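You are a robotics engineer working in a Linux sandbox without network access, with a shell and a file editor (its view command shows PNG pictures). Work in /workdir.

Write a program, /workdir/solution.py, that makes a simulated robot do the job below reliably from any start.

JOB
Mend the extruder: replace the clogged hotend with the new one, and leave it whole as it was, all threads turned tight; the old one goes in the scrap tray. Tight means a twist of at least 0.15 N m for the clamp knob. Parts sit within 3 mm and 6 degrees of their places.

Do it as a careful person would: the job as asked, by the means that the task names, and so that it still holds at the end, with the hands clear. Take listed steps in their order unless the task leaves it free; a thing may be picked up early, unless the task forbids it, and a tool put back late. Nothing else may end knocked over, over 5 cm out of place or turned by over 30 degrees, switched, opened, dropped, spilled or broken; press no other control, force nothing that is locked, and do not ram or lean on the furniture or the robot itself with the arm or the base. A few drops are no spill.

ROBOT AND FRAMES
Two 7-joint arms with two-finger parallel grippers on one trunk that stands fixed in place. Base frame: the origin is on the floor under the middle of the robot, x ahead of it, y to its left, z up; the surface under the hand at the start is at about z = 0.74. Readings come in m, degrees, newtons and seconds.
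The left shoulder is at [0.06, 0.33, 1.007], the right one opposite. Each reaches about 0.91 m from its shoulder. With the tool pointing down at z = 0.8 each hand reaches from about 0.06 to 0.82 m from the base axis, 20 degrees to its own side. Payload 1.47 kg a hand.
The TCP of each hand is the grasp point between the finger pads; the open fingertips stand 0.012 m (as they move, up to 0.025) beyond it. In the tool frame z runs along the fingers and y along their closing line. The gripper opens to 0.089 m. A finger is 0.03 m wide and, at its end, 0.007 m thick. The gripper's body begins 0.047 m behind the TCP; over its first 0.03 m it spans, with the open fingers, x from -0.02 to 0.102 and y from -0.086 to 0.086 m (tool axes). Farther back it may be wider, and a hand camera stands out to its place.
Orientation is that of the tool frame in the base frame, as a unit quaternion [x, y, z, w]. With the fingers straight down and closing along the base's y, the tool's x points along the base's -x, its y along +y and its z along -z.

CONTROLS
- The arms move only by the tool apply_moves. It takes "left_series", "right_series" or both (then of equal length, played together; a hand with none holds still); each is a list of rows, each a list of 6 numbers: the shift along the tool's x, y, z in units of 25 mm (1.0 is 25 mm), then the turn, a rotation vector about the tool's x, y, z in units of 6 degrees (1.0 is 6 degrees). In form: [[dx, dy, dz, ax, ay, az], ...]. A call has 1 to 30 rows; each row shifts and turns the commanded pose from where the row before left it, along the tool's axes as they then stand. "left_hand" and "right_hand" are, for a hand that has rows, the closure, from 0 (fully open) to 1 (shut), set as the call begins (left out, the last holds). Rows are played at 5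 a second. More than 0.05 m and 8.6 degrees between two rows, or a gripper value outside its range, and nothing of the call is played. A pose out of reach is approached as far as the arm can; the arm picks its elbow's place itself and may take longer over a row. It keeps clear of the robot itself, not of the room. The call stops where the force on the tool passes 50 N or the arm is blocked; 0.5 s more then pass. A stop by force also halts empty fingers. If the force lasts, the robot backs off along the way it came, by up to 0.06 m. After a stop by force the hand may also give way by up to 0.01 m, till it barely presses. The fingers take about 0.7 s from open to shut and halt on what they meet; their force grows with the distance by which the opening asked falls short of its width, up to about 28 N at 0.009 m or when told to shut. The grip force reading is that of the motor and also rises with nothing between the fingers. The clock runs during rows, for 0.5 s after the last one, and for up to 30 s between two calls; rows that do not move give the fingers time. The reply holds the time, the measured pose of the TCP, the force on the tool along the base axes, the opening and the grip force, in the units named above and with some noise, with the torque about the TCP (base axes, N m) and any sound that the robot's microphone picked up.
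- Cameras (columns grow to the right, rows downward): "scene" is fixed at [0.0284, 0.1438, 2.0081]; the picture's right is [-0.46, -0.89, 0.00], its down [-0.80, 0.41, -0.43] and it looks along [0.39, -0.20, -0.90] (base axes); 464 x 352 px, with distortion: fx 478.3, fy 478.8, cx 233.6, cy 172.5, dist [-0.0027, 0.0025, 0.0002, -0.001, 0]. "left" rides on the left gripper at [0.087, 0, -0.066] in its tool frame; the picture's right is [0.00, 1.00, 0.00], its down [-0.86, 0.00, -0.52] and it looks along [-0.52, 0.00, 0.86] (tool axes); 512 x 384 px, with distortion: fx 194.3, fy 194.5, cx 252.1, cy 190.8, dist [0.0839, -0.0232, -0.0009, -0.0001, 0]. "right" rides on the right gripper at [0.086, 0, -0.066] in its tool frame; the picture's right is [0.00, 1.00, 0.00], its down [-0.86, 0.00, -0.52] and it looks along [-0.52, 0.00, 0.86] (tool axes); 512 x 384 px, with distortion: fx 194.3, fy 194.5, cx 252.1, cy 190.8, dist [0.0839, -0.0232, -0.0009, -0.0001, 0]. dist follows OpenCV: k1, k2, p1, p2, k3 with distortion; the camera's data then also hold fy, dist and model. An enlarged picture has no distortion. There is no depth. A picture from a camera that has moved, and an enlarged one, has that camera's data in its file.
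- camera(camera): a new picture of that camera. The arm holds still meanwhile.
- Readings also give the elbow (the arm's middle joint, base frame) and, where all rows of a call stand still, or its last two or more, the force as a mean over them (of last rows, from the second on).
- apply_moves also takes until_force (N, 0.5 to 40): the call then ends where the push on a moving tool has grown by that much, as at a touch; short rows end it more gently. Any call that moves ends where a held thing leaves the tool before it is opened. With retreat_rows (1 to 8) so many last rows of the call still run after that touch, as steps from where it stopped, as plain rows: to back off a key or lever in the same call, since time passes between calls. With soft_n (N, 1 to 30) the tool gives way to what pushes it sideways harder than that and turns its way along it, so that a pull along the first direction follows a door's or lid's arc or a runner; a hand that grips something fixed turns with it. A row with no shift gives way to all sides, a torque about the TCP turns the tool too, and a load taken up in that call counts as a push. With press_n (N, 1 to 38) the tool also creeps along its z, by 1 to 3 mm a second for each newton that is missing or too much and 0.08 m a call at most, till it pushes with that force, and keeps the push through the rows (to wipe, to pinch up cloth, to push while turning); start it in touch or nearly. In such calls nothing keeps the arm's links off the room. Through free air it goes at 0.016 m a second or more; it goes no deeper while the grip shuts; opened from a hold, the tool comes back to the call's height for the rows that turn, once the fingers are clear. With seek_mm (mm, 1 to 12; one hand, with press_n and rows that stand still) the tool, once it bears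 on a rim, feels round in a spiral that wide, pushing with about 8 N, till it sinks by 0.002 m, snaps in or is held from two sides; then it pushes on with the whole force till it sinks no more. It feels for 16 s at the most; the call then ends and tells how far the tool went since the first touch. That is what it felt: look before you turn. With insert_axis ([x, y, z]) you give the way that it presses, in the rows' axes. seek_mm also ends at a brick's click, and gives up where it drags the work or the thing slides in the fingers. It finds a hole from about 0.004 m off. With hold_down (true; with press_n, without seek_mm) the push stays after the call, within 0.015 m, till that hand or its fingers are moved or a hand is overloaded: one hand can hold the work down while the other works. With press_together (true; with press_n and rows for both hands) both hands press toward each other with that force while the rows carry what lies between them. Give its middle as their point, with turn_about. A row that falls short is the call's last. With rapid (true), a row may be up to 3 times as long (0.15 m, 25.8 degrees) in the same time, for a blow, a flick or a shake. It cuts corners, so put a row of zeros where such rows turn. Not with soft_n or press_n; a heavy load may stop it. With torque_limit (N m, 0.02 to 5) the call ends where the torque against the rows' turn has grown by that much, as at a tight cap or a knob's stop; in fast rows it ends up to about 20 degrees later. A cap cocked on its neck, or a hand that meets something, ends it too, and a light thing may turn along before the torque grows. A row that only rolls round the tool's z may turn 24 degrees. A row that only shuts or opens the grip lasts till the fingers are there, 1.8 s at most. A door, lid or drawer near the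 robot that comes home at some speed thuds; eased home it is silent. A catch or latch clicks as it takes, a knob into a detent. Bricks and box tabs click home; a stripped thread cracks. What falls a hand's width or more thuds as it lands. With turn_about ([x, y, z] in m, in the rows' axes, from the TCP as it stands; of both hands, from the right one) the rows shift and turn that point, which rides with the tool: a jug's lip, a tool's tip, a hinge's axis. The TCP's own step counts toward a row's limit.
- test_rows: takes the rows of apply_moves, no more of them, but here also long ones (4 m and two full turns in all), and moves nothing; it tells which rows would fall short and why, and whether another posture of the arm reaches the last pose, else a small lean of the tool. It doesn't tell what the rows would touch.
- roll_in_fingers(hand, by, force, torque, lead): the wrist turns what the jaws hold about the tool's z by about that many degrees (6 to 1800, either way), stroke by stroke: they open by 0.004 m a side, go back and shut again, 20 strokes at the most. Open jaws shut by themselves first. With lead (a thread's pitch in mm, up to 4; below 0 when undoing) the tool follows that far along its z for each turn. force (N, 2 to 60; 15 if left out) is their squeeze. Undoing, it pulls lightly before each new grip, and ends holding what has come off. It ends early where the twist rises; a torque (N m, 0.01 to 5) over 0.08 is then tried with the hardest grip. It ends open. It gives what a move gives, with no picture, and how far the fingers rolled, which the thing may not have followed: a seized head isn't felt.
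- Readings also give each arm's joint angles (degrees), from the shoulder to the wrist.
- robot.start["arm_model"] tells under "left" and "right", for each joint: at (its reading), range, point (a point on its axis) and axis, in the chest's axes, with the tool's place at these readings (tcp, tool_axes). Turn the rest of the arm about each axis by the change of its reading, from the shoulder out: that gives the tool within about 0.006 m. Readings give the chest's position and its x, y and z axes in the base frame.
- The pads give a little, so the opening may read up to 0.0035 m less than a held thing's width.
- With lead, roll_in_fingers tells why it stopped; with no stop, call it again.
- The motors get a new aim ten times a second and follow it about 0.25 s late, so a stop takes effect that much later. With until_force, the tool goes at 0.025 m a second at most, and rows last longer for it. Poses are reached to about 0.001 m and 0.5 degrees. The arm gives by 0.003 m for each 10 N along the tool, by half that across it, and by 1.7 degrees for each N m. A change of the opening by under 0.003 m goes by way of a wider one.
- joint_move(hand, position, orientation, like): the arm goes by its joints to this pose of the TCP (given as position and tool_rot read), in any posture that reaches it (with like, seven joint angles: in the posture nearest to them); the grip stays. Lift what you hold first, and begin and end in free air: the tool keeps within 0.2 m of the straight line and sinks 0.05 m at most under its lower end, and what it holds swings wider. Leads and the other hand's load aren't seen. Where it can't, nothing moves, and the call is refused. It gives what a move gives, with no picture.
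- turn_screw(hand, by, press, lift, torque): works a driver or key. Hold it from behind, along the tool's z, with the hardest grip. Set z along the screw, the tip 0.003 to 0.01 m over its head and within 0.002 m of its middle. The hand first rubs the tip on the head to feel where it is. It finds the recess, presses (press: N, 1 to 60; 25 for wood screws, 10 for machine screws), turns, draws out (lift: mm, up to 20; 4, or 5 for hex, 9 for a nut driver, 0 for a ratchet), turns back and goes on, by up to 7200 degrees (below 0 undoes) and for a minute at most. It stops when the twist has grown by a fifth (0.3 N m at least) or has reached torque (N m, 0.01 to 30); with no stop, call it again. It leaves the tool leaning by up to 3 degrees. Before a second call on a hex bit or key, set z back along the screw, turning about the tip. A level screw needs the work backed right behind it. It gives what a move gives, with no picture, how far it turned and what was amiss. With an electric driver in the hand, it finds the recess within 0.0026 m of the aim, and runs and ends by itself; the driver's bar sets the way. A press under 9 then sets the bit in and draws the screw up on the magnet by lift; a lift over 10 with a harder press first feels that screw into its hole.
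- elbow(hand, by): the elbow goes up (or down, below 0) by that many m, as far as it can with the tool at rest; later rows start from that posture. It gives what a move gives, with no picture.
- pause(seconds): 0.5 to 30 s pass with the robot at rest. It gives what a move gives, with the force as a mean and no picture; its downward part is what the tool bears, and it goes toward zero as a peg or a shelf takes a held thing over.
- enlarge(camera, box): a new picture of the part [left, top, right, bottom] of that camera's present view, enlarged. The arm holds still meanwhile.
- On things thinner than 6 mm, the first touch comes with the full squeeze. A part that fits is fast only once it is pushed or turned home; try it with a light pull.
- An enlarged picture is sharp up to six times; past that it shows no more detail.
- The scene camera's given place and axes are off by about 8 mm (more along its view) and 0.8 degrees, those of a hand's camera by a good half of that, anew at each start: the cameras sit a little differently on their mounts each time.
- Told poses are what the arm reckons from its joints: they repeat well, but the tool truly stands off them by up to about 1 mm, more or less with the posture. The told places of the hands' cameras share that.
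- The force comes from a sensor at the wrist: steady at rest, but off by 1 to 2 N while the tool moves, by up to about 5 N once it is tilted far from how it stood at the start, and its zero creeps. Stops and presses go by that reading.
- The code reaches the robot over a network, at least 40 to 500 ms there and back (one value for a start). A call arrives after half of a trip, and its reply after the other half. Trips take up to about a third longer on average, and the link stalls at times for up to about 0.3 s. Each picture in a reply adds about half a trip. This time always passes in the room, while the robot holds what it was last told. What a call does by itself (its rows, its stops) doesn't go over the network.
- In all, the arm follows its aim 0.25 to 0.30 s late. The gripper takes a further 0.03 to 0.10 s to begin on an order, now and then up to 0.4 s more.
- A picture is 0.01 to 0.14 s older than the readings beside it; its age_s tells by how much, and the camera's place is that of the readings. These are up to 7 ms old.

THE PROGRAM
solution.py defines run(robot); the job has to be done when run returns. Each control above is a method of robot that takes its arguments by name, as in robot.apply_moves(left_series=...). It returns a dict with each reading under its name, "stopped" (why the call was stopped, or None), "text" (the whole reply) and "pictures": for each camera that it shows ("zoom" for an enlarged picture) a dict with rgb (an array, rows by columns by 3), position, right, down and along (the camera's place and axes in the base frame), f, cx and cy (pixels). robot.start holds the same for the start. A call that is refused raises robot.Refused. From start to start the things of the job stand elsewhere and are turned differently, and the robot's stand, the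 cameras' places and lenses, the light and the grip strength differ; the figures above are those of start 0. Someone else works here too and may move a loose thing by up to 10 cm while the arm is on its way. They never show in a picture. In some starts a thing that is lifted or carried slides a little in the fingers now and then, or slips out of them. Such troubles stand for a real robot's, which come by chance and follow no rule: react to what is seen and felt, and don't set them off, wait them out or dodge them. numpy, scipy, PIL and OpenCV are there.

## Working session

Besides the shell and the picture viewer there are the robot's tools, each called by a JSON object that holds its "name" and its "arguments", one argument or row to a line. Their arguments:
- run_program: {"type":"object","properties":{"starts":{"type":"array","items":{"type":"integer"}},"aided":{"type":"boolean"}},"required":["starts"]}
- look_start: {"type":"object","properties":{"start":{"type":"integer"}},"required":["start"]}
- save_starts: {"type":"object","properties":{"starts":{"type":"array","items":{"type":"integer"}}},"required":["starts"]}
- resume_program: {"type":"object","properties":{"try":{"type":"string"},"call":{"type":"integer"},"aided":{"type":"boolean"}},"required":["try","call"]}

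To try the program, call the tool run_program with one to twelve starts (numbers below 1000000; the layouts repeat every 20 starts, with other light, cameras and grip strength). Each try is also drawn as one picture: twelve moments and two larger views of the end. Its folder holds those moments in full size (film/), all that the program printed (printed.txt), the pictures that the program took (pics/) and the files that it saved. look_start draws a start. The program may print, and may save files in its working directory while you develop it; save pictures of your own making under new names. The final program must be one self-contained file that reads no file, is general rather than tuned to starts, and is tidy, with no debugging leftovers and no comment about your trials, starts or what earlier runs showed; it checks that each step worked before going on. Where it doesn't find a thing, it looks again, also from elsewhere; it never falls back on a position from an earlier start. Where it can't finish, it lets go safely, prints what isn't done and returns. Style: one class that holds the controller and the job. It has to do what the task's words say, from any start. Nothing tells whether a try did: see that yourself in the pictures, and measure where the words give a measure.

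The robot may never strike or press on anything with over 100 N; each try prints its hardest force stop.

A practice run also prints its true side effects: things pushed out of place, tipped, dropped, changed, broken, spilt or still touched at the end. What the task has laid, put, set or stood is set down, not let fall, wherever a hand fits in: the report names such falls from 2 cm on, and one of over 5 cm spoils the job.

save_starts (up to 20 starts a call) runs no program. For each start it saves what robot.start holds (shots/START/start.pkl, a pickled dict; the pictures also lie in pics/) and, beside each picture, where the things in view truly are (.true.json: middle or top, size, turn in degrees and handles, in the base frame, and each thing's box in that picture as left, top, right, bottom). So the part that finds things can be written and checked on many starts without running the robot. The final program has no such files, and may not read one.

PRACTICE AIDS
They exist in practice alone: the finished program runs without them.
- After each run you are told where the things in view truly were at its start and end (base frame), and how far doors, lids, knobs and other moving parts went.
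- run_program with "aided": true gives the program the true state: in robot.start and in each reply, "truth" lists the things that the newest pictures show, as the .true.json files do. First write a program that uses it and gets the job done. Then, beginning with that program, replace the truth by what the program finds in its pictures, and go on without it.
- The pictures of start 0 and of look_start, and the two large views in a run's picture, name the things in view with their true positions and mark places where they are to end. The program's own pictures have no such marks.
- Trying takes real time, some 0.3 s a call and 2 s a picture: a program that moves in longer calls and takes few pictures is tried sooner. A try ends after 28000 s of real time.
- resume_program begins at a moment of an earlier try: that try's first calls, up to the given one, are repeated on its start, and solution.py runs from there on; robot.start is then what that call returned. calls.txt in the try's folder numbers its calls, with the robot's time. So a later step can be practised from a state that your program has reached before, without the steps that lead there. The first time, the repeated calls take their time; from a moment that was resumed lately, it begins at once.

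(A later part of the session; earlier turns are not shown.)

```bash
cd /workdir; ls; ls dev; wc -l dev/p*.py; cat dev/build.sh; cat dev/log.sh
```

```text
__pycache__
dev
keep
pics
runs
shots
solution.py
start0
truth20.txt
base.py
build.sh
c.pkl
calib.py
debug.py
e1.py
e2.py
e3.py
e4.py
ed.py
exp.py
kcal.py
log.sh
model.py
mont.py
moves.py
off.py
p1_model.py
p2_vision.py
p3_motion.py
p4_job.py
proto.py
reg.py
slides.py
stats.py
t1.py
t10.py
t11.py
t12.py
t2.py
t3.py
t4.py
t5.py
t6.py
t7.py
t8.py
t9.py
tmp.png
top.py
tr.py
x1.py
x4.py
x5.py
  222 dev/p1_model.py
  351 dev/p2_vision.py
  211 dev/p3_motion.py
  430 dev/p4_job.py
   98 dev/proto.py
 1312 total
#!/bin/bash
# build.sh [final | dev [extra files]]
cd /workdir/dev
if [ "$1" = final ]; then cat p1_model.py p2_vision.py p3_motion.py p4_job.py > ../solution.py
else shift; cat p1_model.py p2_vision.py p3_motion.py p4_job.py debug.py "$@" > ../solution.py; fi
python3 -m py_compile ../solution.py && wc -l ../solution.py
#!/bin/bash
# log.sh RUN from to : compact log between call numbers
awk -v a=$2 -v b=$3 '{ if (match($0,/^  #[0-9]+/)) n=substr($0,4,RLENGTH-3)+0; if (n>=a && n<=b) print }' /workdir/runs/$1/log.txt | python3 -c "
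import sys,re
out=[]
for l in sys.stdin:
    l=l.rstrip()
    if 'off aim' in l and out:
        v=[float(x) for x in re.findall(r'-?\d+\.?\d*',l)]; out[-1]+=' d(%.1f %.1f %.1f)'%tuple(v[:3]); continue
    l=l.replace('right_series','n').replace('left_series','Ln').replace('right_hand','g').replace('left_hand','g').replace(\"'\",'').replace('apply ','').replace('; the commanded pose is now the measured one','').replace(', ',' ').replace('until_force','uf').replace('stopped in row','row').replace('(right hand)','')
    l=re.sub(r'Tz\[\S+ \S+ (\S+)\]',r'Tz \1',l); l=re.sub(r' j7 \S+','',l); l=re.sub(r' +',' ',l)
    out.append(l[:230])
print('\n'.join(out))"
```

```bash
cd /workdir/dev; cat p1_model.py
```

```text
"""Swap the extruder's clogged hotend for the new one.

The knobs, the fan shroud and the clamp come off and are set aside, the old hotend goes in the scrap tray,
and everything goes back together round the new one. Things are found by fitting simple solid models to
the hand cameras' pictures. Poses are 4 x 4 matrices in metres; the models are drawn in millimetres.
"""
from types import SimpleNamespace as Record

import cv2
import numpy as np
from numpy.linalg import inv, norm
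from scipy import ndimage
from scipy.optimize import least_squares
from scipy.spatial.transform import Rotation

MM = 0.001
DEG = np.pi / 180
TABLE = 0.74
SHOULDER = {"left": np.array([0.06, 0.33]), "right": np.array([0.06, -0.33])}
REACH = 0.70                # from the shoulder, with the fingers pointing down
ROLL = (15, 303)            # the hand's yaw against the arm's bearing that the last joint allows
SWING = 0.0004              # how far the right elbow swings out for each degree of that roll
HOVER = TABLE + 0.098       # a height of the TCP at which the fingers pass over everything on the mat
SLIDE = 16 * MM             # left free under a carried part, which may slide down in the fingers
LEAN = 0.45                 # the leaflet behind the work stands back by this much of the height
ROW = np.array([25 * MM] * 3 + [6 * DEG] * 3)
UNITS = np.array([MM] * 3 + [DEG] * 3)
GIVE = 0.55 * MM            # of the arm and the pads along the tool, for each newton
WIDEST = 0.0888             # the fingers' full opening
FIRM = 12 * MM              # the fingers squeeze hardest when asked to shut this much more than they can
THREAD = 5.2 * MM           # how far a knob rises on its stud before it is free
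TIGHT = 0.15                # N m that a knob has to bear
BEAR = 14                   # N on a knob: enough to keep the extruder from turning along, yet the fingers hold
FIN = 3.2                   # mm from one of the hotend's fins to the next
CELL, MAP_CORNER, MAP_SIZE = 0.005, np.array([0.1, -0.9]), (190, 300)

# Each material's usual tone (red against blue, green against both, lightness) and its spread.
MATERIALS = {
    "mat": ((-0.33, 0.00, 2.78), (0.06, 0.035, 0.22)),
    "teal": ((-0.49, 0.25, 2.65), (0.14, 0.075, 0.28)),
    "orange": ((0.80, 0.03, 2.72), (0.20, 0.08, 0.32)),
    "yellow": ((0.88, 0.36, 2.97), (0.24, 0.11, 0.25)),
    "red": ((0.68, -0.38, 2.72), (0.24, 0.10, 0.30)),
    "black": ((-0.07, 0.00, 2.30), (0.09, 0.05, 0.28)),
    "steel": ((-0.05, -0.01, 3.10), (0.09, 0.04, 0.32)),
    "grey": ((-0.02, -0.01, 2.80), (0.13, 0.05, 0.50)),
    "tarnish": ((0.13, -0.02, 2.85), (0.10, 0.06, 0.28)),
    "shade": ((-0.05, 0.00, 2.55), (0.14, 0.06, 0.38)),
    "burnt": ((0.30, -0.03, 2.25), (0.28, 0.08, 0.30)),
    "hole": ((0.90, 0.10, 2.25), (0.40, 0.30, 0.30)),
    "hand": ((-0.05, 0.00, 2.20), (0.10, 0.05, 0.30)),
}
MATERIAL = {name: i for i, name in enumerate(MATERIALS)}
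TONES, SPREADS = np.array(list(MATERIALS.values()), np.float32).transpose(1, 0, 2)
TO_TONE = np.array([[0.707, 0, -0.707], [-0.408, 0.816, -0.408], [0.2, 0.2, 0.2]], np.float32)
MAT_RGB = np.array([70, 92, 120])
CELLS = np.indices(MAP_SIZE).reshape(2, -1).T * CELL + MAP_CORNER
GRIPPER = MM * np.array([(x, y * side, -47) for x, y in ((105, 30), (30, 86), (-25, 86)) for side in (-1, 1)])


def pose(place=(0, 0, 0), turn=(0, 0, 0)):
    """A pose from a place and a rotation vector or matrix."""
    T = np.eye(4)
    T[:3, :3] = turn if np.ndim(turn) == 2 else Rotation.from_rotvec(turn).as_matrix()
    T[:3, 3] = place
    return T


def offset(T):
    """The six numbers of a pose: its place and its rotation vector."""
    return np.r_[T[:3, 3], Rotation.from_matrix(T[:3, :3]).as_rotvec()]


def apply(T, points):
    return np.asarray(points) @ T[:3, :3].T + T[:3, 3]


def raised(T, by):
    return pose((0, 0, by)) @ T


def spin(degrees):
    return pose(turn=(0, 0, degrees * DEG))


def downward(place, yaw):
    """The tool with its fingers straight down; at yaw 0 its camera is on the robot's side."""
    return pose(place) @ spin(yaw) @ np.diag([-1.0, 1, -1, 1])


def heading(T):
    """The tool's yaw in degrees."""
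    return np.degrees(np.arctan2(-T[1, 0], -T[0, 0]))


def bearing(hand, place):
    x, y = place[:2] - SHOULDER[hand]
    return np.degrees(np.arctan2(y, x))


def roll(hand, T):
    return (heading(T) - bearing(hand, T[:3, 3])) % 360


def wrapped(degrees):
    return (degrees + 180) % 360 - 180


def fingertip(gap):
    """How far the fingertips stand beyond the TCP at this opening."""
    return np.sqrt(0.055 ** 2 - (gap / 2 - 0.009) ** 2) - 0.0296


def box(x, y, z, material, ends=None, cut=0):
    """An upright box, with its four upright edges cut off by `cut`."""
    (a, b), (c, d) = sorted(x), sorted(y)
    outline = [(a + cut, c), (b - cut, c), (b, c + cut), (b, d - cut), (b - cut, d), (a + cut, d), (a, d - cut),
               (a, c + cut)]
    return np.array(outline if cut else outline[::2], float), z, material, ends or material, False


def disc(x, y, radius, z, material):
    """An upright cylinder."""
    angle = np.arange(20) * np.pi / 10
    return np.c_[np.cos(angle), np.sin(angle)] * radius * 1.008 + (x, y), z, material, material, True


def model(solids, frame=np.eye(4)):
    """Convex solids as the planes of their faces and points along their edges."""
    planes, materials, first, samples = [], [], [], []
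    for outline, (low, high), side, ends, smooth in solids:
        k, n = len(planes), len(outline)
        first.append(k)
        materials += [MATERIAL[side]] * n + [MATERIAL[ends]] * 2
        for i, (p, q) in enumerate(zip(outline, np.roll(outline, -1, axis=0))):
            out = np.array([q[1] - p[1], p[0] - q[0]]) / norm(q - p)
            planes.append((*out, 0, out @ p))
            edges = [((*p, high), (*q, high), n + 1, False)]
            if high - low > 1:
                edges += [((*p, low), (*q, low), n, False), ((*p, low), (*p, high), (i - 1) % n, smooth)]
            for a, b, other, outline_only in edges:
                along = np.subtract(b, a)
                count = max(1, round(norm(along) / 1.5))
                samples += [(*(a + along * (j + 0.5) / count), *along / norm(along), k + i, k + other, outline_only)
                            for j in range(count)]
        planes += [(0, 0, -1, -low), (0, 0, 1, high)]
    planes, samples = np.array(planes, float), np.array(samples)
    normals, points = planes[:, :3] @ frame[:3, :3].T, apply(frame, samples[:, :3] * MM)
    middle = (points.min(0) + points.max(0)) / 2
    return Record(normals=normals, depths=planes[:, 3] * MM + normals @ frame[:3, 3], materials=np.array(materials),
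                  first=first, solid=np.searchsorted(first, np.arange(len(planes)), "right") - 1,
                  points=points, tangents=samples[:, 3:6] @ frame[:3, :3].T,
                  faces=samples[:, 6:8].astype(int), outline_only=samples[:, 8] > 0, middle=middle,
                  radius=norm(points - middle, axis=1).max() + MM, rough=None)


def hotend(metal, sock):
    """The hotend, and with it a rough model without fins, which a fit cannot get one fin wrong."""
    frame = pose((0, 0, 19 * MM), np.array([[0, 0, 1], [1, 0, 0], [0, 1, 0]]))
    solids = [disc(0, 0, 8, (3, 6.5), metal), disc(0, 0, 6, (-3, 3), metal), disc(0, 0, 8, (-7, -3), metal),
              disc(0, 0, 4.8, (-36, -7), "shade"), disc(0, 0, 1.9, (-42, -36), "steel"),
              disc(0, 0, 8, (-55, -41.5), sock)]
    fins = [box((-11, 11), (-11, 11), (-9.85 - FIN * i, -8.3 - FIN * i), metal, "shade") for i in range(9)]
    rough = [(outline, z, *[sock if side == sock else "grey"] * 2, smooth) for outline, z, side, _, smooth in solids]
    shape = model(solids + fins, frame)
    shape.rough = model(rough + [box((-11, 11), (-11, 11), (-35.45, -8.3), "grey")], frame)
    return shape


def fingers(gap):
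    """The fingers in the tool's frame, drawn generously: all that they may hide."""
    inner, tip = gap / 2 / MM, fingertip(gap) / MM
    return model([solid for s in (-1, 1) for solid in (
        box((-16.5, 16.5), (s * (inner - 0.8), s * (inner + 8.5)), (tip - 60, tip + 1.5), "hand"),
        box((-16.5, 16.5), (s * inner, s * (inner + 15)), (tip - 60, tip - 16), "hand"),
        box((-22, 22), (s * (inner - 2), s * 90), (-70, tip - 42), "hand"))])


def part(shape, colour, patch, grip=None, width=0, opening=0, seat=0, turns=360):
    """`colour` marks the part out, in a patch of about so many mm2. It is gripped along its y, `width` wide,
    with the fingertips at `grip` (x, z). It looks the same when turned by `turns` degrees."""
    hold = grip and downward((grip[0] * MM, 0, grip[1] * MM + fingertip(width * MM)), 180)
    mark = shape.points[(shape.materials[shape.faces] == MATERIAL[colour]).any(1)].mean(0)
    return Record(shape=shape, colour=MATERIAL[colour], patch=patch * MM ** 2, mark=mark, hold=hold, width=width * MM,
                  opening=min(opening * MM, WIDEST), seat=pose((0, seat * MM, 0)), turns=turns)


# All of the extruder's parts are drawn where they sit in it: the origin is on the table midway between
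# the studs, and x points to the motor.
BODY = model([box((-39, 63.7), (-39.9, 39.9), (0.3, 8), "teal"), box((8, 20), (-8, 8), (8, 29), "teal"),
              box((20, 62), (-21, 21), (8.4, 14), "steel", cut=3.5),
              box((20.1, 61.9), (-20.9, 20.9), (14, 28.5), "black", cut=4.5),
              box((20, 62), (-21, 21), (28.5, 35), "steel", cut=3.5),
              *(box((-6, 6), (9 * s, 39.9 * s), (8, 19), "teal") for s in (-1, 1)),
              *(disc(0, 29 * s, 2.5, (19, 42.2), "steel") for s in (-1, 1))])
CLAMP = model([box((-6, 6), (-9.3, 9.3), (27.6, 31), "orange"),
               *(box((-6, 6), (9.3 * s, 39.9 * s), (19.1, 31), "orange") for s in (-1, 1)),
               *(disc(0, 29 * s, 3.15, (31, 31.02), "hole") for s in (-1, 1))])
SHROUD = model([box((-6.75, 6.75), (-39.9, 39.9), (31.2, 36), "black"), box((-50.1, -6), (-23, 23), (31, 34), "black"),
                box((-48.4, -8.6), (-20, 20), (34, 44), "black"), disc(-28.5, 0, 8.55, (44, 44.1), "steel"),
                *(box((-50.1, -7), (19.8 * s, 23 * s), (8, 31), "black") for s in (-1, 1)),
                *(disc(x, y, 2.2, (44, 44.7), "steel") for x in (-12.5, -44.5) for y in (-16, 16))])
KNOB = model([disc(0, 0, 6.4, (36, 46.8), "yellow"), disc(0, 0, 11.75, (46.8, 56.4), "yellow"),
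              disc(0, 0, 10.85, (56.4, 57.8), "yellow"), disc(0, 0, 2.85, (57.8, 57.82), "hole")])
TRAY = model([box((-65, 65), (-55, 55), (0, 4), "red", cut=4),
              *(box((62 * s, 65 * s), (-51, 51), (4, 28), "red") for s in (-1, 1)),
              *(box((-61, 61), (52 * s, 55 * s), (4, 28), "red") for s in (-1, 1))])
PARTS = {
    "body": part(BODY, "teal", 3000, (-33, 23), 46, 62),
    "tray": part(TRAY, "red", 16000, turns=180),
    "old hotend": part(hotend("tarnish", "burnt"), "tarnish", 700, (-25.5, 11.5), 22, 36),
    "new hotend": part(hotend("steel", "red"), "red", 250, (-25.5, 11.5), 22, 36),
    "clamp": part(CLAMP, "orange", 1100, (0, 21), 80, 89, turns=180),
    "shroud": part(SHROUD, "black", 3000, (-28.5, 23), 46, 62),
    "left knob": part(KNOB, "yellow", 550, (0, 47.5), 23, 35, seat=29, turns=0),
    "right knob": part(KNOB, "yellow", 550, (0, 47.5), 23, 35, seat=-29, turns=0),
}
KNOBS = ("left knob", "right knob")
STEPS = ([(name, "aside") for name in (*KNOBS, "shroud", "clamp")] + [("old hotend", "tray")]
         + [(name, "seat") for name in ("new hotend", "clamp", "shroud", *KNOBS)])
GOALS = {"aside": "taken off", "tray": "put in the scrap tray", "seat": "fitted"}
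```

```bash
cd /workdir/dev; cat p2_vision.py
```

```text
class Mender:
    """The controller and the job."""

    def __init__(self, robot):
        self.robot = robot
        self.reply = robot.start
        self.aim = {hand: self.tool(hand) for hand in SHOULDER}
        self.checks = dict.fromkeys(SHOULDER, 3)    # of the aim against the readings, since the last stop
        self.home = dict(self.aim)
        self.busy = set(SHOULDER)
        self.gain, self.mount, self.error = {}, {}, {}
        self.calibrated = set()
        self.places = {}            # name: (what carries it: None, "body" or a hand; its pose in that frame)
        self.mat = np.zeros(MAP_SIZE, bool)
        self.worker = "right"
        self.tight = set()
        self.misses = 0             # tries at seating the held part since it was gripped
        self.random = np.random.default_rng(0)

    def call(self, control, **arguments):
        """Use one of the robot's controls, and keep the newest readings."""
        self.reply = {**self.reply, **getattr(self.robot, control)(**arguments)}
        return self.reply

    # ---------------------------------------------------------------- where things are

    def tool(self, hand):
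        return pose(self.reply[hand + "_position"], Rotation.from_quat(self.reply[hand + "_tool_rot"]).as_matrix())

    def frame(self, carrier):
        return np.eye(4) if carrier is None else self.tool(carrier) if carrier in SHOULDER else self.where(carrier)

    def where(self, name):
        carrier, T = self.places[name]
        return self.frame(carrier) @ T

    def note(self, name, T, carrier=None):
        self.places[name] = carrier, inv(self.frame(carrier)) @ T

    def middle(self, name):
        return apply(self.where(name), PARTS[name].shape.middle)

    def outline(self, name):
        return apply(self.where(name), PARTS[name].shape.points)

    def with_parts(self, name):
        """The thing and what is fitted to it, as models with their poses in its frame."""
        return [(PARTS[name].shape, np.eye(4))] + [
            (PARTS[other].shape, T) for other, (carrier, T) in self.places.items() if carrier == name]

    def surroundings(self, name, view):
        """All else that the view may show."""
        return view.fingers + [(PARTS[other].shape, self.where(other)) for other, (carrier, _) in self.places.items()
                               if name not in (other, carrier)]

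    def in_tray(self, points):
        return "tray" in self.places and (abs(apply(inv(self.where("tray")), points)[:, :2]) < (0.064, 0.054)).all()

    def resting(self, name, T):
        """The pose T, moved up or down so that the thing stands on the mat or on the tray's floor."""
        points = apply(T, PARTS[name].shape.points)
        ground = TABLE + 4 * MM * (name not in ("tray", "body") and self.in_tray(points.mean(0)[None]))
        return raised(T, ground - points[:, 2].min())

    # ---------------------------------------------------------------- pictures

    def view_from(self, hand, picture):
        """A picture made ready for fitting: no distortion, no colour cast, the camera's error taken out."""
        rgb, f, centre = picture["rgb"], picture["f"], np.array([picture["cx"], picture["cy"]])
        if picture.get("dist") is not None:
            lens, plain = (np.array([[f, 0, centre[0]], [0, fy, centre[1]], [0, 0, 1]]) for fy in (picture["fy"], f))
            rgb = cv2.undistort(rgb, lens, np.array(picture["dist"]), None, plain)
        axes = np.c_[picture["right"], picture["down"], picture["along"]]
        told = pose(picture["position"], Rotation.from_matrix(axes).as_matrix())
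        if hand not in self.gain:
            pixels = rgb.reshape(-1, 3).astype(float)
            red, green, blue = pixels.T
            bluish = (blue > 1.25 * red) & (blue > 1.08 * green) & (blue > 40) & (blue < 200)
            self.gain[hand] = MAT_RGB / np.median(pixels[bluish], axis=0) if bluish.any() else np.ones(3)
            self.mount[hand] = Record(T=inv(self.tool(hand)) @ told, f=f, centre=centre, size=rgb.shape[1::-1])
            self.error[hand] = np.eye(4)
        tone = np.log((rgb * self.gain[hand]).astype(np.float32) + 12) @ TO_TONE.T
        return Record(hand=hand, told=told, T=told @ self.error[hand], f=f, centre=centre, tone=tone, blurred={},
                      size=rgb.shape[1::-1], fingers=[(fingers(self.reply[hand + "_finger_gap"]), self.tool(hand))])

    def look(self, hand, point, span):
        """An enlarged view that shows `span` to each side of the point."""
        mount = self.mount[hand]
        x, y, z = apply(inv(self.tool(hand) @ mount.T @ self.error[hand]), point)
        size = np.array(mount.size)
        half = size / 2 * np.clip(span * mount.f / max(z, 0.02) / (size[1] / 2), 1 / 6, 1)
        at = np.clip(np.array([x, y]) / max(z, 0.02) * mount.f + mount.centre, half, size - half)
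        self.call("enlarge", camera=hand, box=[int(round(edge)) for edge in (*(at - half), *(at + half))])
        self.check_aim(hand)
        return self.view_from(hand, self.reply["pictures"]["zoom"])

    def look_round(self, hand):
        """The camera's whole view; it also adds to the map of the mat."""
        return self.chart(self.view_from(hand, self.call("camera", camera=hand)["pictures"][hand]))

    def chart(self, view):
        pixels, depth = self.project(view, np.c_[CELLS, np.full(len(CELLS), TABLE)])
        shown = np.flatnonzero(self.inside(view, pixels) & (depth > 0.05) & (depth < 0.7))
        u, v = np.round(pixels[shown]).astype(int).T
        self.mat.flat[shown[self.likeness(self.blur(view, 1.0)[v, u], MATERIAL["mat"]) > 0.55]] = True
        return view

    @staticmethod
    def project(view, points):
        P = apply(inv(view.T), points)
        return P[..., :2] / np.maximum(P[..., 2:], 1e-3) * view.f + view.centre, P[..., 2]

    @staticmethod
    def inside(view, pixels):
        return ((pixels > 4) & (pixels < np.subtract(view.size, 5))).all(-1)

    @staticmethod
    def rays(view, pixels):
        return np.c_[(pixels - view.centre) / view.f, np.ones(len(pixels))] @ view.T[:3, :3].T

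    @staticmethod
    def blur(view, by):
        by = round(by * 4) / 4
        if by not in view.blurred:
            view.blurred[by] = cv2.GaussianBlur(view.tone, (0, 0), by)
        return view.blurred[by]

    @staticmethod
    def likeness(tone, material):
        """From 0 to 1: how well a tone suits the material."""
        return 1 / (1 + ((((tone - TONES[material]) / SPREADS[material]) ** 2).sum(-1) / 6) ** 2)

    def cast(self, view, things, pixels):
        """What these pixels would show: the depth, the material, and which of the things it is (-1: none)."""
        rays = self.rays(view, pixels)
        depth, material, which = np.full(len(rays), np.inf), np.zeros(len(rays), int), np.full(len(rays), -1)
        units = rays / norm(rays, axis=1)[:, None]
        for i, (shape, T) in enumerate(things):
            middle = apply(T, shape.middle) - view.T[:3, 3]
            near = np.flatnonzero(middle @ middle - (units @ middle) ** 2 < shape.radius ** 2)
            if not len(near):
                continue
            slope = rays[near] @ T[:3, :3] @ shape.normals.T + 1e-12
            reach = (shape.depths - shape.normals @ apply(inv(T), view.T[:3, 3])) / slope
            entries = np.where(slope < 0, reach, -np.inf)
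            enter = np.maximum.reduceat(entries, shape.first, axis=1)
            leave = np.minimum.reduceat(np.where(slope > 0, reach, np.inf), shape.first, axis=1)
            hits = np.where((enter < leave) & (enter > 0), enter, np.inf)
            front = hits.min(1) < depth[near]
            face = np.where(shape.solid == hits[front].argmin(1)[:, None], entries[front], -np.inf).argmax(1)
            depth[near[front]], material[near[front]], which[near[front]] = hits[front].min(1), shape.materials[face], i
        return depth, material, which

    def drawn(self, view, things, others=(), count=30):
        """A grid of points on the things where the camera sees them, their materials, and the grid's step."""
        corners = self.project(view, np.vstack([apply(T, shape.points[::5]) for shape, T in things]))[0]
        low, high = corners.min(0), corners.max(0)
        step = np.sqrt(np.prod(high - low + 1)) / count
        pixels = np.mgrid[low[0]:high[0]:step, low[1]:high[1]:step].reshape(2, -1).T
        depth, material, which = self.cast(view, [*things, *others], pixels)
        own = (which >= 0) & (which < len(things))
        return view.T[:3, 3] + self.rays(view, pixels[own]) * depth[own, None], material[own], step

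    def edges(self, view, things, others, reach):
        """Points on the things' visible edges, each with how far the picture's edge lies from it."""
        P, along = [], []
        for shape, T in things:
            facing = (shape.normals @ apply(inv(T), view.T[:3, 3]) > shape.depths)[shape.faces]
            used = np.where(shape.outline_only, facing[:, 0] != facing[:, 1], facing.any(1))
            P.append(apply(T, shape.points[used]))
            along.append(shape.tangents[used] @ T[:3, :3].T)
        P, along = np.vstack(P), np.vstack(along)
        pixels, depth = self.project(view, P)
        across = (self.project(view, P + along * 1e-4)[0] - pixels)[:, ::-1] * (1, -1)
        across /= norm(across, axis=1)[:, None] + 1e-12
        aside = across * (0.03 * MM * view.f / np.maximum(depth, 0.02))[:, None]
        nearest, material, which = (a.reshape(2, -1) for a in self.cast(
            view, [*things, *others], np.vstack([pixels + aside, pixels - aside])))
        shown = (self.inside(view, pixels) & (depth > 0.02) & (nearest.min(0) > depth - 1.5 * MM)
                 & ((which >= 0) & (which < len(things))).any(0) & (material[0] != material[1])
                 & (material != MATERIAL["hand"]).all(0))
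        if shown.sum() < 15:
            return None
        P, pixels, depth, across = P[shown], pixels[shown], depth[shown], across[shown]
        step = TONES[material[0, shown]] - TONES[material[1, shown]]
        size = norm(step, axis=1)
        span = max(2.5, reach * view.f / np.median(depth))
        blur = max(0.75, span / 8)
        ticks = np.arange(-12, 13) * span / 10
        at = (pixels[:, None] + ticks[:, None] * across[:, None]).astype(np.float32)
        profile = cv2.remap(self.blur(view, blur), at, None, cv2.INTER_LINEAR, borderMode=cv2.BORDER_REPLICATE)
        profile = np.einsum("ntc,nc->nt", profile, step / size[:, None])
        rise = (profile[:, 2:] - profile[:, :-2]) / (span / 5) * 2.5 * np.hypot(blur, 1)
        peak = (rise[:, 1:-1] >= rise[:, 2:]) & (rise[:, 1:-1] >= rise[:, :-2])
        merit = peak * np.tanh(1.5 * rise[:, 1:-1] / size[:, None]) * np.exp(-0.85 * (ticks[2:-2] / span) ** 2)
        best = merit.argmax(1)
        before, top, after = (rise[np.arange(len(best)), best + k] for k in range(3))
        between = np.clip((before - after) / np.minimum(2 * (before - 2 * top + after), -1e-9), -0.5, 0.5)
        strength = (merit.max(1) > 0) * np.clip((top - 0.04) / 0.15, 0, 1) * np.clip(3 * top / size, 0, 1)
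        normal = np.c_[across, -(across * (pixels - view.centre)).sum(1) / view.f] @ view.T[:3, :3].T
        return Record(points=P, normal=normal, strength=strength, pixel=np.median(depth) / view.f,
                      miss=(ticks[2:-2][best] + between * span / 10) * depth / view.f)

    def fit(self, name, view, guess, spread, axes=np.eye(3), reach=4 * MM):
        """The pose near `guess` at which the thing's edges lie on the picture's, and how well they do (0 to 1).

        `spread` is how far it may be off, along and about `axes`, in mm and degrees.
        """
        shape, fitted, others = PARTS[name].shape, self.with_parts(name)[1:], self.surroundings(name, view)
        about = pose(apply(guess, shape.middle), axes)
        stiffness = 1 / (spread * UNITS) ** 2

        def settle(change, spans):
            for span in spans:
                T = about @ pose(change[:3], change[3:]) @ inv(about) @ guess
                own, rest = [(span > MM and shape.rough or shape, T)], [(s, T @ at) for s, at in fitted] + others
                edges = self.edges(view, own, rest, span)
                if edges is None:
                    return Record(T=guess, change=change, match=0, edge=0, cover=0)
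                normal = edges.normal @ axes
                J = np.c_[normal, np.cross(apply(inv(about), edges.points) - change[:3], normal)]
                scale = max(span / 3, 0.6 * edges.pixel)
                weight = edges.strength / (1 + (edges.miss / scale) ** 2) / (2 * scale) ** 2
                known = J.T @ (J * weight[:, None])
                change = change + np.linalg.solve(known + np.diag(stiffness),
                                                  J.T @ (weight * edges.miss) - stiffness * change)
            edge = np.mean((abs(edges.miss) < max(0.5 * MM, edges.pixel)) & (edges.strength > 0.3))
            points, material, _ = self.drawn(view, own, rest)
            pixels = self.project(view, points)[0]
            shown = self.inside(view, pixels)
            u, v = np.round(pixels[shown]).astype(int).T
            counts = np.bincount(material[shown])
            alike = np.bincount(material[shown], self.likeness(view.tone[v, u], material[shown]))
            cover = min((alike / np.maximum(counts, 1))[counts > max(20, shown.sum() / 12)], default=0)
            match = np.clip(cover + 0.2, edge - 0.2, edge)      # glare may wash the colours out
            return Record(T=T, change=change, match=match, edge=edge, cover=cover, about=about, known=known)

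        fits = [settle(np.zeros(6), [*np.geomspace(reach, 1.2 * MM, 8), MM, MM, MM, MM])]
        if shape.rough and fits[0].match > 0.3:
            fin = np.r_[axes.T @ fits[0].T[:3, 0] * FIN * MM, 0, 0, 0]
            fits += [settle(fits[0].change + side * fin, [MM] * 5) for side in (-1, 1)]
        return max(fits, key=lambda fit: fit.edge + fit.cover)

    def align(self, name, view, evidence, guess, spread, axes=np.eye(3), rounds=6):
        """Shift and turn the thing till its colours cover their like in the picture. Gives a score and the pose."""
        things = [(shape.rough or shape, guess @ T) for shape, T in self.with_parts(name)]
        points, material, step = self.drawn(view, things, count=24)
        marked = material == PARTS[name].colour
        weight = (step * self.project(view, points)[1]) ** 2 * (1 + marked * len(marked) / max(marked.sum(), 1))
        about = pose(apply(guess, PARTS[name].shape.middle), axes)
        points, mean, wide = apply(inv(about), points), np.zeros(6), spread * UNITS
        for _ in range(rounds):
            tried = mean + wide * self.random.standard_normal((100, 6))
            turned = points @ Rotation.from_rotvec(-tried[:, 3:]).as_matrix()
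            pixels, depth = self.project(view, apply(about, turned + tried[:, None, :3]))
            shown = self.inside(view, pixels) & (depth > 0.02)
            u, v = np.round(pixels * shown[..., None]).astype(int).transpose(2, 0, 1)
            score = (shown * evidence[material, v, u] / np.maximum(depth, 0.02) ** 2) @ weight
            score -= 0.01 * abs(score) * ((tried / spread / UNITS) ** 2).sum(1)
            best = tried[np.argsort(-score)[:12]]
            mean, wide = best.mean(0), 0.75 * best.std(0) + 0.25 * wide
        return score.max(), about @ pose(mean[:3], mean[3:]) @ inv(about) @ guess

    def on_table(self, hand):
        """How a thing that rests on the table may be off its guessed pose, as this camera sees it."""
        height, tilt = (0.4, 0.15) if hand in self.calibrated else (6, 0.7)
        return np.array([10, 10, height, tilt, tilt, 15])

    def evidence(self, name, view):
        """For each material and pixel: how much better it suits the picture than what is known to be there."""
        grid = np.mgrid[1:view.size[0]:3, 1:view.size[1]:3].T
        behind = self.cast(view, self.surroundings(name, view), grid.reshape(-1, 2))[1].reshape(grid.shape[:2])
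        behind = cv2.resize(behind.astype(np.uint8), view.size, interpolation=cv2.INTER_NEAREST)
        explained = self.likeness(view.tone, behind) + 0.15
        hidden = cv2.dilate(np.uint8(behind == MATERIAL["hand"]), np.ones((5, 5))) > 0
        return np.array([np.where(hidden, 0, self.likeness(view.tone, m) - explained) for m in range(len(MATERIALS))])

    def patches(self, name, view, evidence):
        """Places by the mat where the thing's colour shows, in a patch of about its size."""
        info = PARTS[name]
        mask = evidence[info.colour] > 0.3
        join = max(1, round(0.1 * info.shape.radius * view.f / (view.T[2, 3] - TABLE + 0.05)))
        labels = ndimage.label(cv2.dilate(np.uint8(mask), np.ones((2 * join + 1,) * 2)))[0]
        mat, found = self.likeness(self.blur(view, 1.0), MATERIAL["mat"]) > 0.55, []
        for label in np.flatnonzero(np.bincount(labels[mask], minlength=1) > 5):
            pixels = np.argwhere((labels == label) & mask)[:, ::-1]
            spot = self.on_level(view, pixels.mean(0), TABLE + 0.015)
            pixel = self.project(view, spot)[1] / view.f
            share = len(pixels) * pixel ** 2 / info.patch
            if pixel > 0 and 0.1 < share < 4 and 0.15 < spot[0] < 0.95 and abs(spot[1]) < 0.75:
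                low, high = (np.maximum(bound, 0).astype(int) for bound in (
                    pixels.min(0) - 0.015 / pixel, pixels.max(0) + 0.015 / pixel))
                ground = max(mat[low[1]:high[1], low[0]:high[0]].mean(), 0.3 * self.in_tray(spot[None]))
                found += [(abs(np.log(share)) - 2 * ground, spot)] if ground > 0.08 else []
        return [spot for _, spot in sorted(found, key=lambda patch: patch[0])[:4]]

    def search(self, name, view):
        """Look for the thing all over the view, lying in any way. Gives the best fit, or None."""
        info, evidence, near = PARTS[name], self.evidence(name, view), self.on_table(view.hand)
        far = np.r_[[info.shape.radius / 3 / MM] * 2, near[2:]]
        spots = self.patches(name, view, evidence)
        spots += [apply(self.where(name), info.mark)] if name in self.places else []
        guesses = [self.resting(name, pose(spot - apply(rest, info.mark)) @ rest)
                   for spot in spots for rest in self.rests(name)]
        guesses = sorted((self.align(name, view, evidence, T, far, rounds=4) for T in guesses), key=lambda g: -g[0])
        fits = []
        for score, T in guesses[:3]:
            if score > max(0, 0.5 * guesses[0][0]):
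                for share in (2, 4):
                    T = self.align(name, view, evidence, T, far / share)[1]
                fits.append(self.fit(name, view, T, near))
        return max((fit for fit in fits if fit.match > 0.6 and fit.cover > 0.3), key=lambda fit: fit.match, default=None)

    def on_level(self, view, pixel, height):
        ray = self.rays(view, pixel[None])[0]
        return view.T[:3, 3] + ray * (height - view.T[2, 3]) / min(ray[2], -1e-3)

    @staticmethod
    def rests(name):
        """The ways in which the thing may lie."""
        return [spin(yaw) for yaw in range(0, PARTS[name].turns or 1, 30)]

    def level(self, name, T):
        """The pose of a thing that was seen on the table, with the camera's tilt and height error taken out."""
        up = T[2, :3]
        rest = max(self.rests(name), key=lambda rest: rest[2, :3] @ up)
        tilt = Rotation.align_vectors([[0, 0, 1]], [T[:3, :3] @ rest[2, :3]])[0].as_matrix()
        about = pose(apply(T, PARTS[name].shape.middle))
        return self.resting(name, about @ pose(turn=tilt) @ inv(about) @ T)

    def solve_camera(self, hand, name, sightings):
        """Set the camera's error on its mount so that several views of a thing agree. Gives what is left over."""
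        start, middle = self.where(name), PARTS[name].shape.middle
        roots = [np.linalg.cholesky(fit.known + 1e-6 * np.eye(6)).T for _, fit in sightings]

        def misfit(x):
            error, thing = pose(x[:3], x[3:6]), start @ pose((*x[6:8], 0), (0, 0, x[8]))
            rows = [x[:3] / (5 * MM), x[3:6] / (0.5 * DEG)]
            for (view, fit), root in zip(sightings, roots):
                seen = view.T @ inv(view.told @ error) @ thing
                rows.append(root @ offset(inv(fit.about) @ seen @ inv(fit.T) @ fit.about) / 2)
            return np.concatenate(rows)

        x = least_squares(misfit, np.zeros(9), x_scale=MM, loss="soft_l1").x
        self.error[hand] = pose(x[:3], x[3:6])
        self.note(name, start @ pose((*x[6:8], 0), (0, 0, x[8])))
        pairs = [(apply(inv(view.T) @ fit.T, middle), apply(inv(view.told @ self.error[hand]), self.middle(name)))
                 for view, fit in sightings]
        return max(norm(np.cross(seen / norm(seen), solved)) for seen, solved in pairs)
```

```bash
cd /workdir/dev; cat p3_motion.py
```

```text
    # ---------------------------------------------------------------- moving

    def play(self, hand, poses, gap=None, **options):
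        """Take the tool through the poses, a row for each. False if it was stopped on the way."""
        if gap is not None:
            options[hand + "_hand"] = float(np.clip(1 - gap / WIDEST, 0, 1))
        poses = [T for a, b in zip([self.aim[hand], *poses], poses) for T in self.straight(a, b, 0.048, 24)]
        rows = np.round([offset(inv(a) @ b) / ROW for a, b in zip([self.aim[hand], *poses], poses)], 6)
        if ((norm(rows[:, 3:], axis=1) > 1.4) & rows[:, :5].any(1)).any():
            options["rapid"] = True
        for first in range(0, len(rows), 30):
            options[hand + "_series"] = rows[first:first + 30].tolist()
            if self.call("apply_moves", **options)["stopped"]:
                push = np.clip(self.reply[hand + "_wrist_force"][2], -5, 5)
                self.aim[hand], self.checks[hand] = raised(self.tool(hand), -push * GIVE), 0
                return False
        self.aim[hand] = poses[-1]
        return True

    def check_aim(self, hand):
        """A stop leaves the commanded pose unsure; in free air the readings tell it again."""
        self.checks[hand] += 1
        way = offset(inv(self.aim[hand]) @ self.tool(hand))
        share = 1 if norm(way[:3]) > 2 * MM else 1 / min(self.checks[hand], 4)
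        self.aim[hand] = self.aim[hand] @ pose(way[:3] * share, way[3:] * share)

    def grip(self, hand, gap):
        """Move the fingers with the arm at rest. Gives the opening that they come to."""
        self.play(hand, [self.aim[hand]], gap)
        return self.reply[hand + "_finger_gap"]

    def feel(self, hand):
        """The upward force on the tool at rest."""
        return self.call("pause", seconds=0.5)[hand + "_mean force"][2]

    @staticmethod
    def straight(start, end, step, turn=8):
        """Poses along the straight way between two that differ little in their turn."""
        way = offset(inv(start) @ end)
        count = int(np.ceil(max(1, norm(way[:3]) / step, norm(way[3:]) / (turn * DEG)) - 1e-4))
        return [start @ pose(*np.split(way * (i + 1) / count, 2)) for i in range(count)]

    def across(self, hand, start, end, step):
        """Poses along an eased way between two, with the wrist rolling the way round that its joint allows."""
        last_joint = self.reply[hand + "_joint angles"][6]
        near = (160 - last_joint if hand == "right" else 178 + last_joint) + bearing(hand, start[:3, 3])
        yaws = near + wrapped(heading(start) - near), roll(hand, end) + bearing(hand, end[:3, 3])
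        a, b = (np.r_[T[:3, 3], yaw, offset(inv(downward(T[:3, 3], yaw)) @ T)[3:]] for T, yaw in zip((start, end), yaws))
        count = int(1 + 1.5 * max(norm((b - a)[:3]) / step, abs(b[3] - a[3]) / 22, norm((b - a)[4:]) / (8 * DEG)))
        poses = []
        for u in np.arange(1, count + 1) / count:
            share = u * u * (3 - 2 * u)
            now = a + (b - a) * share
            now[2] = a[2] + (b - a)[2] * (share ** 3 if b[2] < a[2] else 1 - (1 - share) ** 3)
            poses.append(downward(now[:3], now[3]) @ pose(turn=now[4:]))
        return poses

    def load(self, hand):
        return next((name for name, (carrier, _) in self.places.items() if carrier == hand), None)

    def passing(self, hand, T):
        """The pose T, raised if need be so that the hand and its load pass over what lies below."""
        name, lowest = self.load(hand), HOVER
        if name:
            own = apply(T @ self.places[name][1], PARTS[name].shape.points)
            others = np.vstack([self.outline(other) for other in self.places if other != name])
            near = norm(others[:, :2] - own[:, :2].mean(0), axis=1) < PARTS[name].shape.radius + 0.03
            lowest = T[2, 3] - own[:, 2].min() + others[near, 2].max(initial=TABLE + 0.012) + SLIDE
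        return raised(T, max(0, lowest - T[2, 3]))

    def route(self, hand, target):
        """Poses that lead over everything to a pose at or above the target."""
        name, start, end = self.load(hand), self.passing(hand, self.aim[hand]), self.passing(hand, target)
        way = self.across(hand, start, end, 0.02 if name else 0.045)
        if name:
            heights = [self.passing(hand, raised(T, TABLE - T[2, 3]))[2, 3] for T in way]
            heights = np.r_[start[2, 3], ndimage.maximum_filter1d(heights, 3), end[2, 3]]
            rows = np.arange(len(heights))
            heights = (heights - 8 * MM * abs(rows - rows[:, None])).max(1)
            way = [raised(T, height - T[2, 3]) for T, height in zip(way, heights[1:])]
            way += self.straight(way[-1], end, 0.01)[:-1]
        rise = self.straight(self.aim[hand], start, 0.02) + [start] if start[2, 3] > self.aim[hand][2, 3] + MM else []
        return rise + way + [end]

    def travel(self, hand, target, gap=None):
        """Go over everything on the way to a pose at or above the target. False if the hand's load fell."""
        self.make_way(hand)
        name = self.load(hand)
        if hand == "right" and not name:
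            self.tuck_elbow(gap)
        for _ in range(2):
            way = self.route(hand, target)
            arrived = self.play(hand, way, gap)
            if name and not self.holds(hand, name):
                return False
            if arrived and norm(self.tool(hand)[:3, 3] - way[-1][:3, 3]) < 0.01:
                return True
            if "blocked" not in str(self.reply["stopped"]):
                break
            self.call("elbow", hand=hand, by=0.1)
            self.aim[hand] = self.tool(hand)
        raise RuntimeError(f"the {hand} arm did not get where it had to go")

    def tuck_elbow(self, gap):
        """Swing the right elbow inward if a roll of the wrist could take it out toward the wall."""
        T = self.aim["right"]
        inward = apply(spin(-bearing("right", T[:3, 3])), np.array(self.reply["right_elbow"]) - (*SHOULDER["right"], 0))[1]
        if inward - SWING * (ROLL[1] - roll("right", T)) > -0.025:
            return
        T = self.over("right", self.mat_centre(), TABLE + 0.2, 40)
        self.play("right", self.route("right", T), gap)
        angles = self.reply["right_joint angles"]
        like = np.array([bearing("right", T[:3, 3]) + 60, 30, -60, angles[3], 30, angles[5], angles[6] - 20])
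        if angles[1] < 0:
            like[:3] = wrapped(like[0] + 180), -like[1], wrapped(like[2] + 180)
        self.call("joint_move", hand="right", position=T[:3, 3].tolist(), like=like.tolist(),
                  orientation=Rotation.from_matrix(T[:3, :3]).as_quat().tolist())
        self.aim["right"], self.checks["right"] = self.tool("right"), 0

    def make_way(self, hand):
        """Take the other arm out of this one's way."""
        self.busy.add(hand)
        for other in self.busy - {hand}:
            y = self.home[other][1, 3]
            place = np.array([0.35, 0.42, 1.05] if other == "left" else [0.32, min(y, -0.27), 1.05])
            start = self.passing(other, self.aim[other])
            self.play(other, self.straight(self.aim[other], start, 0.02)
                      + self.across(other, start, downward(place, bearing(other, place) + 40), 0.045))
            self.busy.remove(other)

    def lower(self, hand, target, beyond=0, force=3):
        """Go down to the target, or a little beyond, until something is felt. Gives how far above it that was."""
        for _ in range(2):
            start, end = self.aim[hand], raised(target, -beyond)
            height = start[2, 3] - target[2, 3]
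            over, slow = (raised(target, by) for by in (max(height - 3 * MM, 0), min(max(height - 3 * MM, 0), 4 * MM)))
            way = self.straight(start, over, 5 * MM)
            way += self.straight(over, slow, 5 * MM) if height > 7.5 * MM else []
            way += self.straight(way[-1], end, 2 * MM if beyond else 4 * MM)
            if self.play(hand, way, until_force=force) or self.tool(hand)[2, 3] < target[2, 3] + MM:
                break
        return self.tool(hand)[2, 3] - target[2, 3]

    def holds(self, hand, name):
        """Whether the part is still between the fingers; if not, it is taken to lie below them."""
        if abs(self.reply[hand + "_finger_gap"] - PARTS[name].width) < 5 * MM:
            return True
        if norm(offset(inv(self.where("body") @ PARTS[name].seat) @ self.where(name))[:2]) < 0.01:
            self.places[name] = "body", PARTS[name].seat
        else:
            self.note(name, self.resting(name, self.where(name)))
        return False

    def release(self, hand, name, carrier=None):
        self.note(name, self.where(name), carrier)
        self.grip(hand, PARTS[name].opening)

    # ---------------------------------------------------------------- where the hands can go

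    def margin(self):
        """For each cell of the map, how far it lies inside the open part of the mat."""
        clear = self.mat.copy()
        for name, (carrier, _) in self.places.items():
            if carrier is None:
                clear.flat[norm(CELLS - self.middle(name)[:2], axis=1) < 0.6 * PARTS[name].shape.radius] = True
        clear = ndimage.distance_transform_edt(ndimage.distance_transform_edt(~clear) <= 6) > 6
        labels = ndimage.label(clear)[0]
        clear = ndimage.binary_fill_holes(labels == np.bincount(labels[clear]).argmax())
        return (ndimage.distance_transform_edt(clear) - ndimage.distance_transform_edt(~clear)) * CELL

    def mat_centre(self):
        return CELLS[self.margin().ravel() > 0].mean(0)

    def room(self, T, margin):
        """How far the gripper's body stays from what stands round the mat."""
        points = apply(T, GRIPPER)
        inside = ndimage.map_coordinates(margin, ((points[:, :2] - MAP_CORNER) / CELL).T, order=1, mode="nearest")
        wall = CELLS[margin.ravel() > 0, 1].min()
        return min((inside + LEAN * (points[:, 2] - TABLE)).min(), points[:, 1].min() - wall)

    def finger_room(self, name, T):
        """How far the open fingers stay from other things when they go down to T."""
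        others = [self.outline(other) for other, (carrier, _) in self.places.items() if name not in (other, carrier)]
        x, y, z = apply(inv(T), np.vstack(others)).T
        half = PARTS[name].opening / 2
        apart = np.hypot(np.maximum(abs(x) - 0.015, 0), np.maximum(abs(abs(y) - half - 5 * MM) - 5 * MM, 0))
        return apart[z < fingertip(2 * half)].min(initial=0.02)

    @staticmethod
    def reaches(hand, T):
        return 0.2 < norm(T[:2, 3] - SHOULDER[hand]) < REACH and ROLL[0] <= roll(hand, T) <= ROLL[1]

    @staticmethod
    def over(hand, point, height, wrist):
        """The tool above a point, or as near as the arm gets, with the wrist at this roll."""
        way = point[:2] - SHOULDER[hand]
        limit = np.sqrt((REACH - 0.01) ** 2 - (height - TABLE - 0.02) ** 2)
        place = SHOULDER[hand] + way * np.clip(norm(way), 0.28, limit) / norm(way)
        return downward((*place, height), bearing(hand, place) + wrist)

    def free_spot(self, name, hands):
        """The nearest place on the mat where the part and these hands have room."""
        lack = np.maximum(0.12 - self.margin().ravel(), 0) / 3
        for other in set(self.places) - {name}:
            apart = norm(CELLS - self.middle(other)[:2], axis=1) - PARTS[other].shape.radius
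            lack += np.maximum(PARTS[name].shape.radius + 0.03 - apart, 0)
        for hand in hands:
            out = norm(CELLS - SHOULDER[hand], axis=1)
            lack += np.maximum(out - (REACH - 0.05), 0) + np.maximum(0.3 - out, 0)
        return CELLS[(norm(CELLS - self.middle(name)[:2], axis=1) + 30 * lack).argmin()]
```

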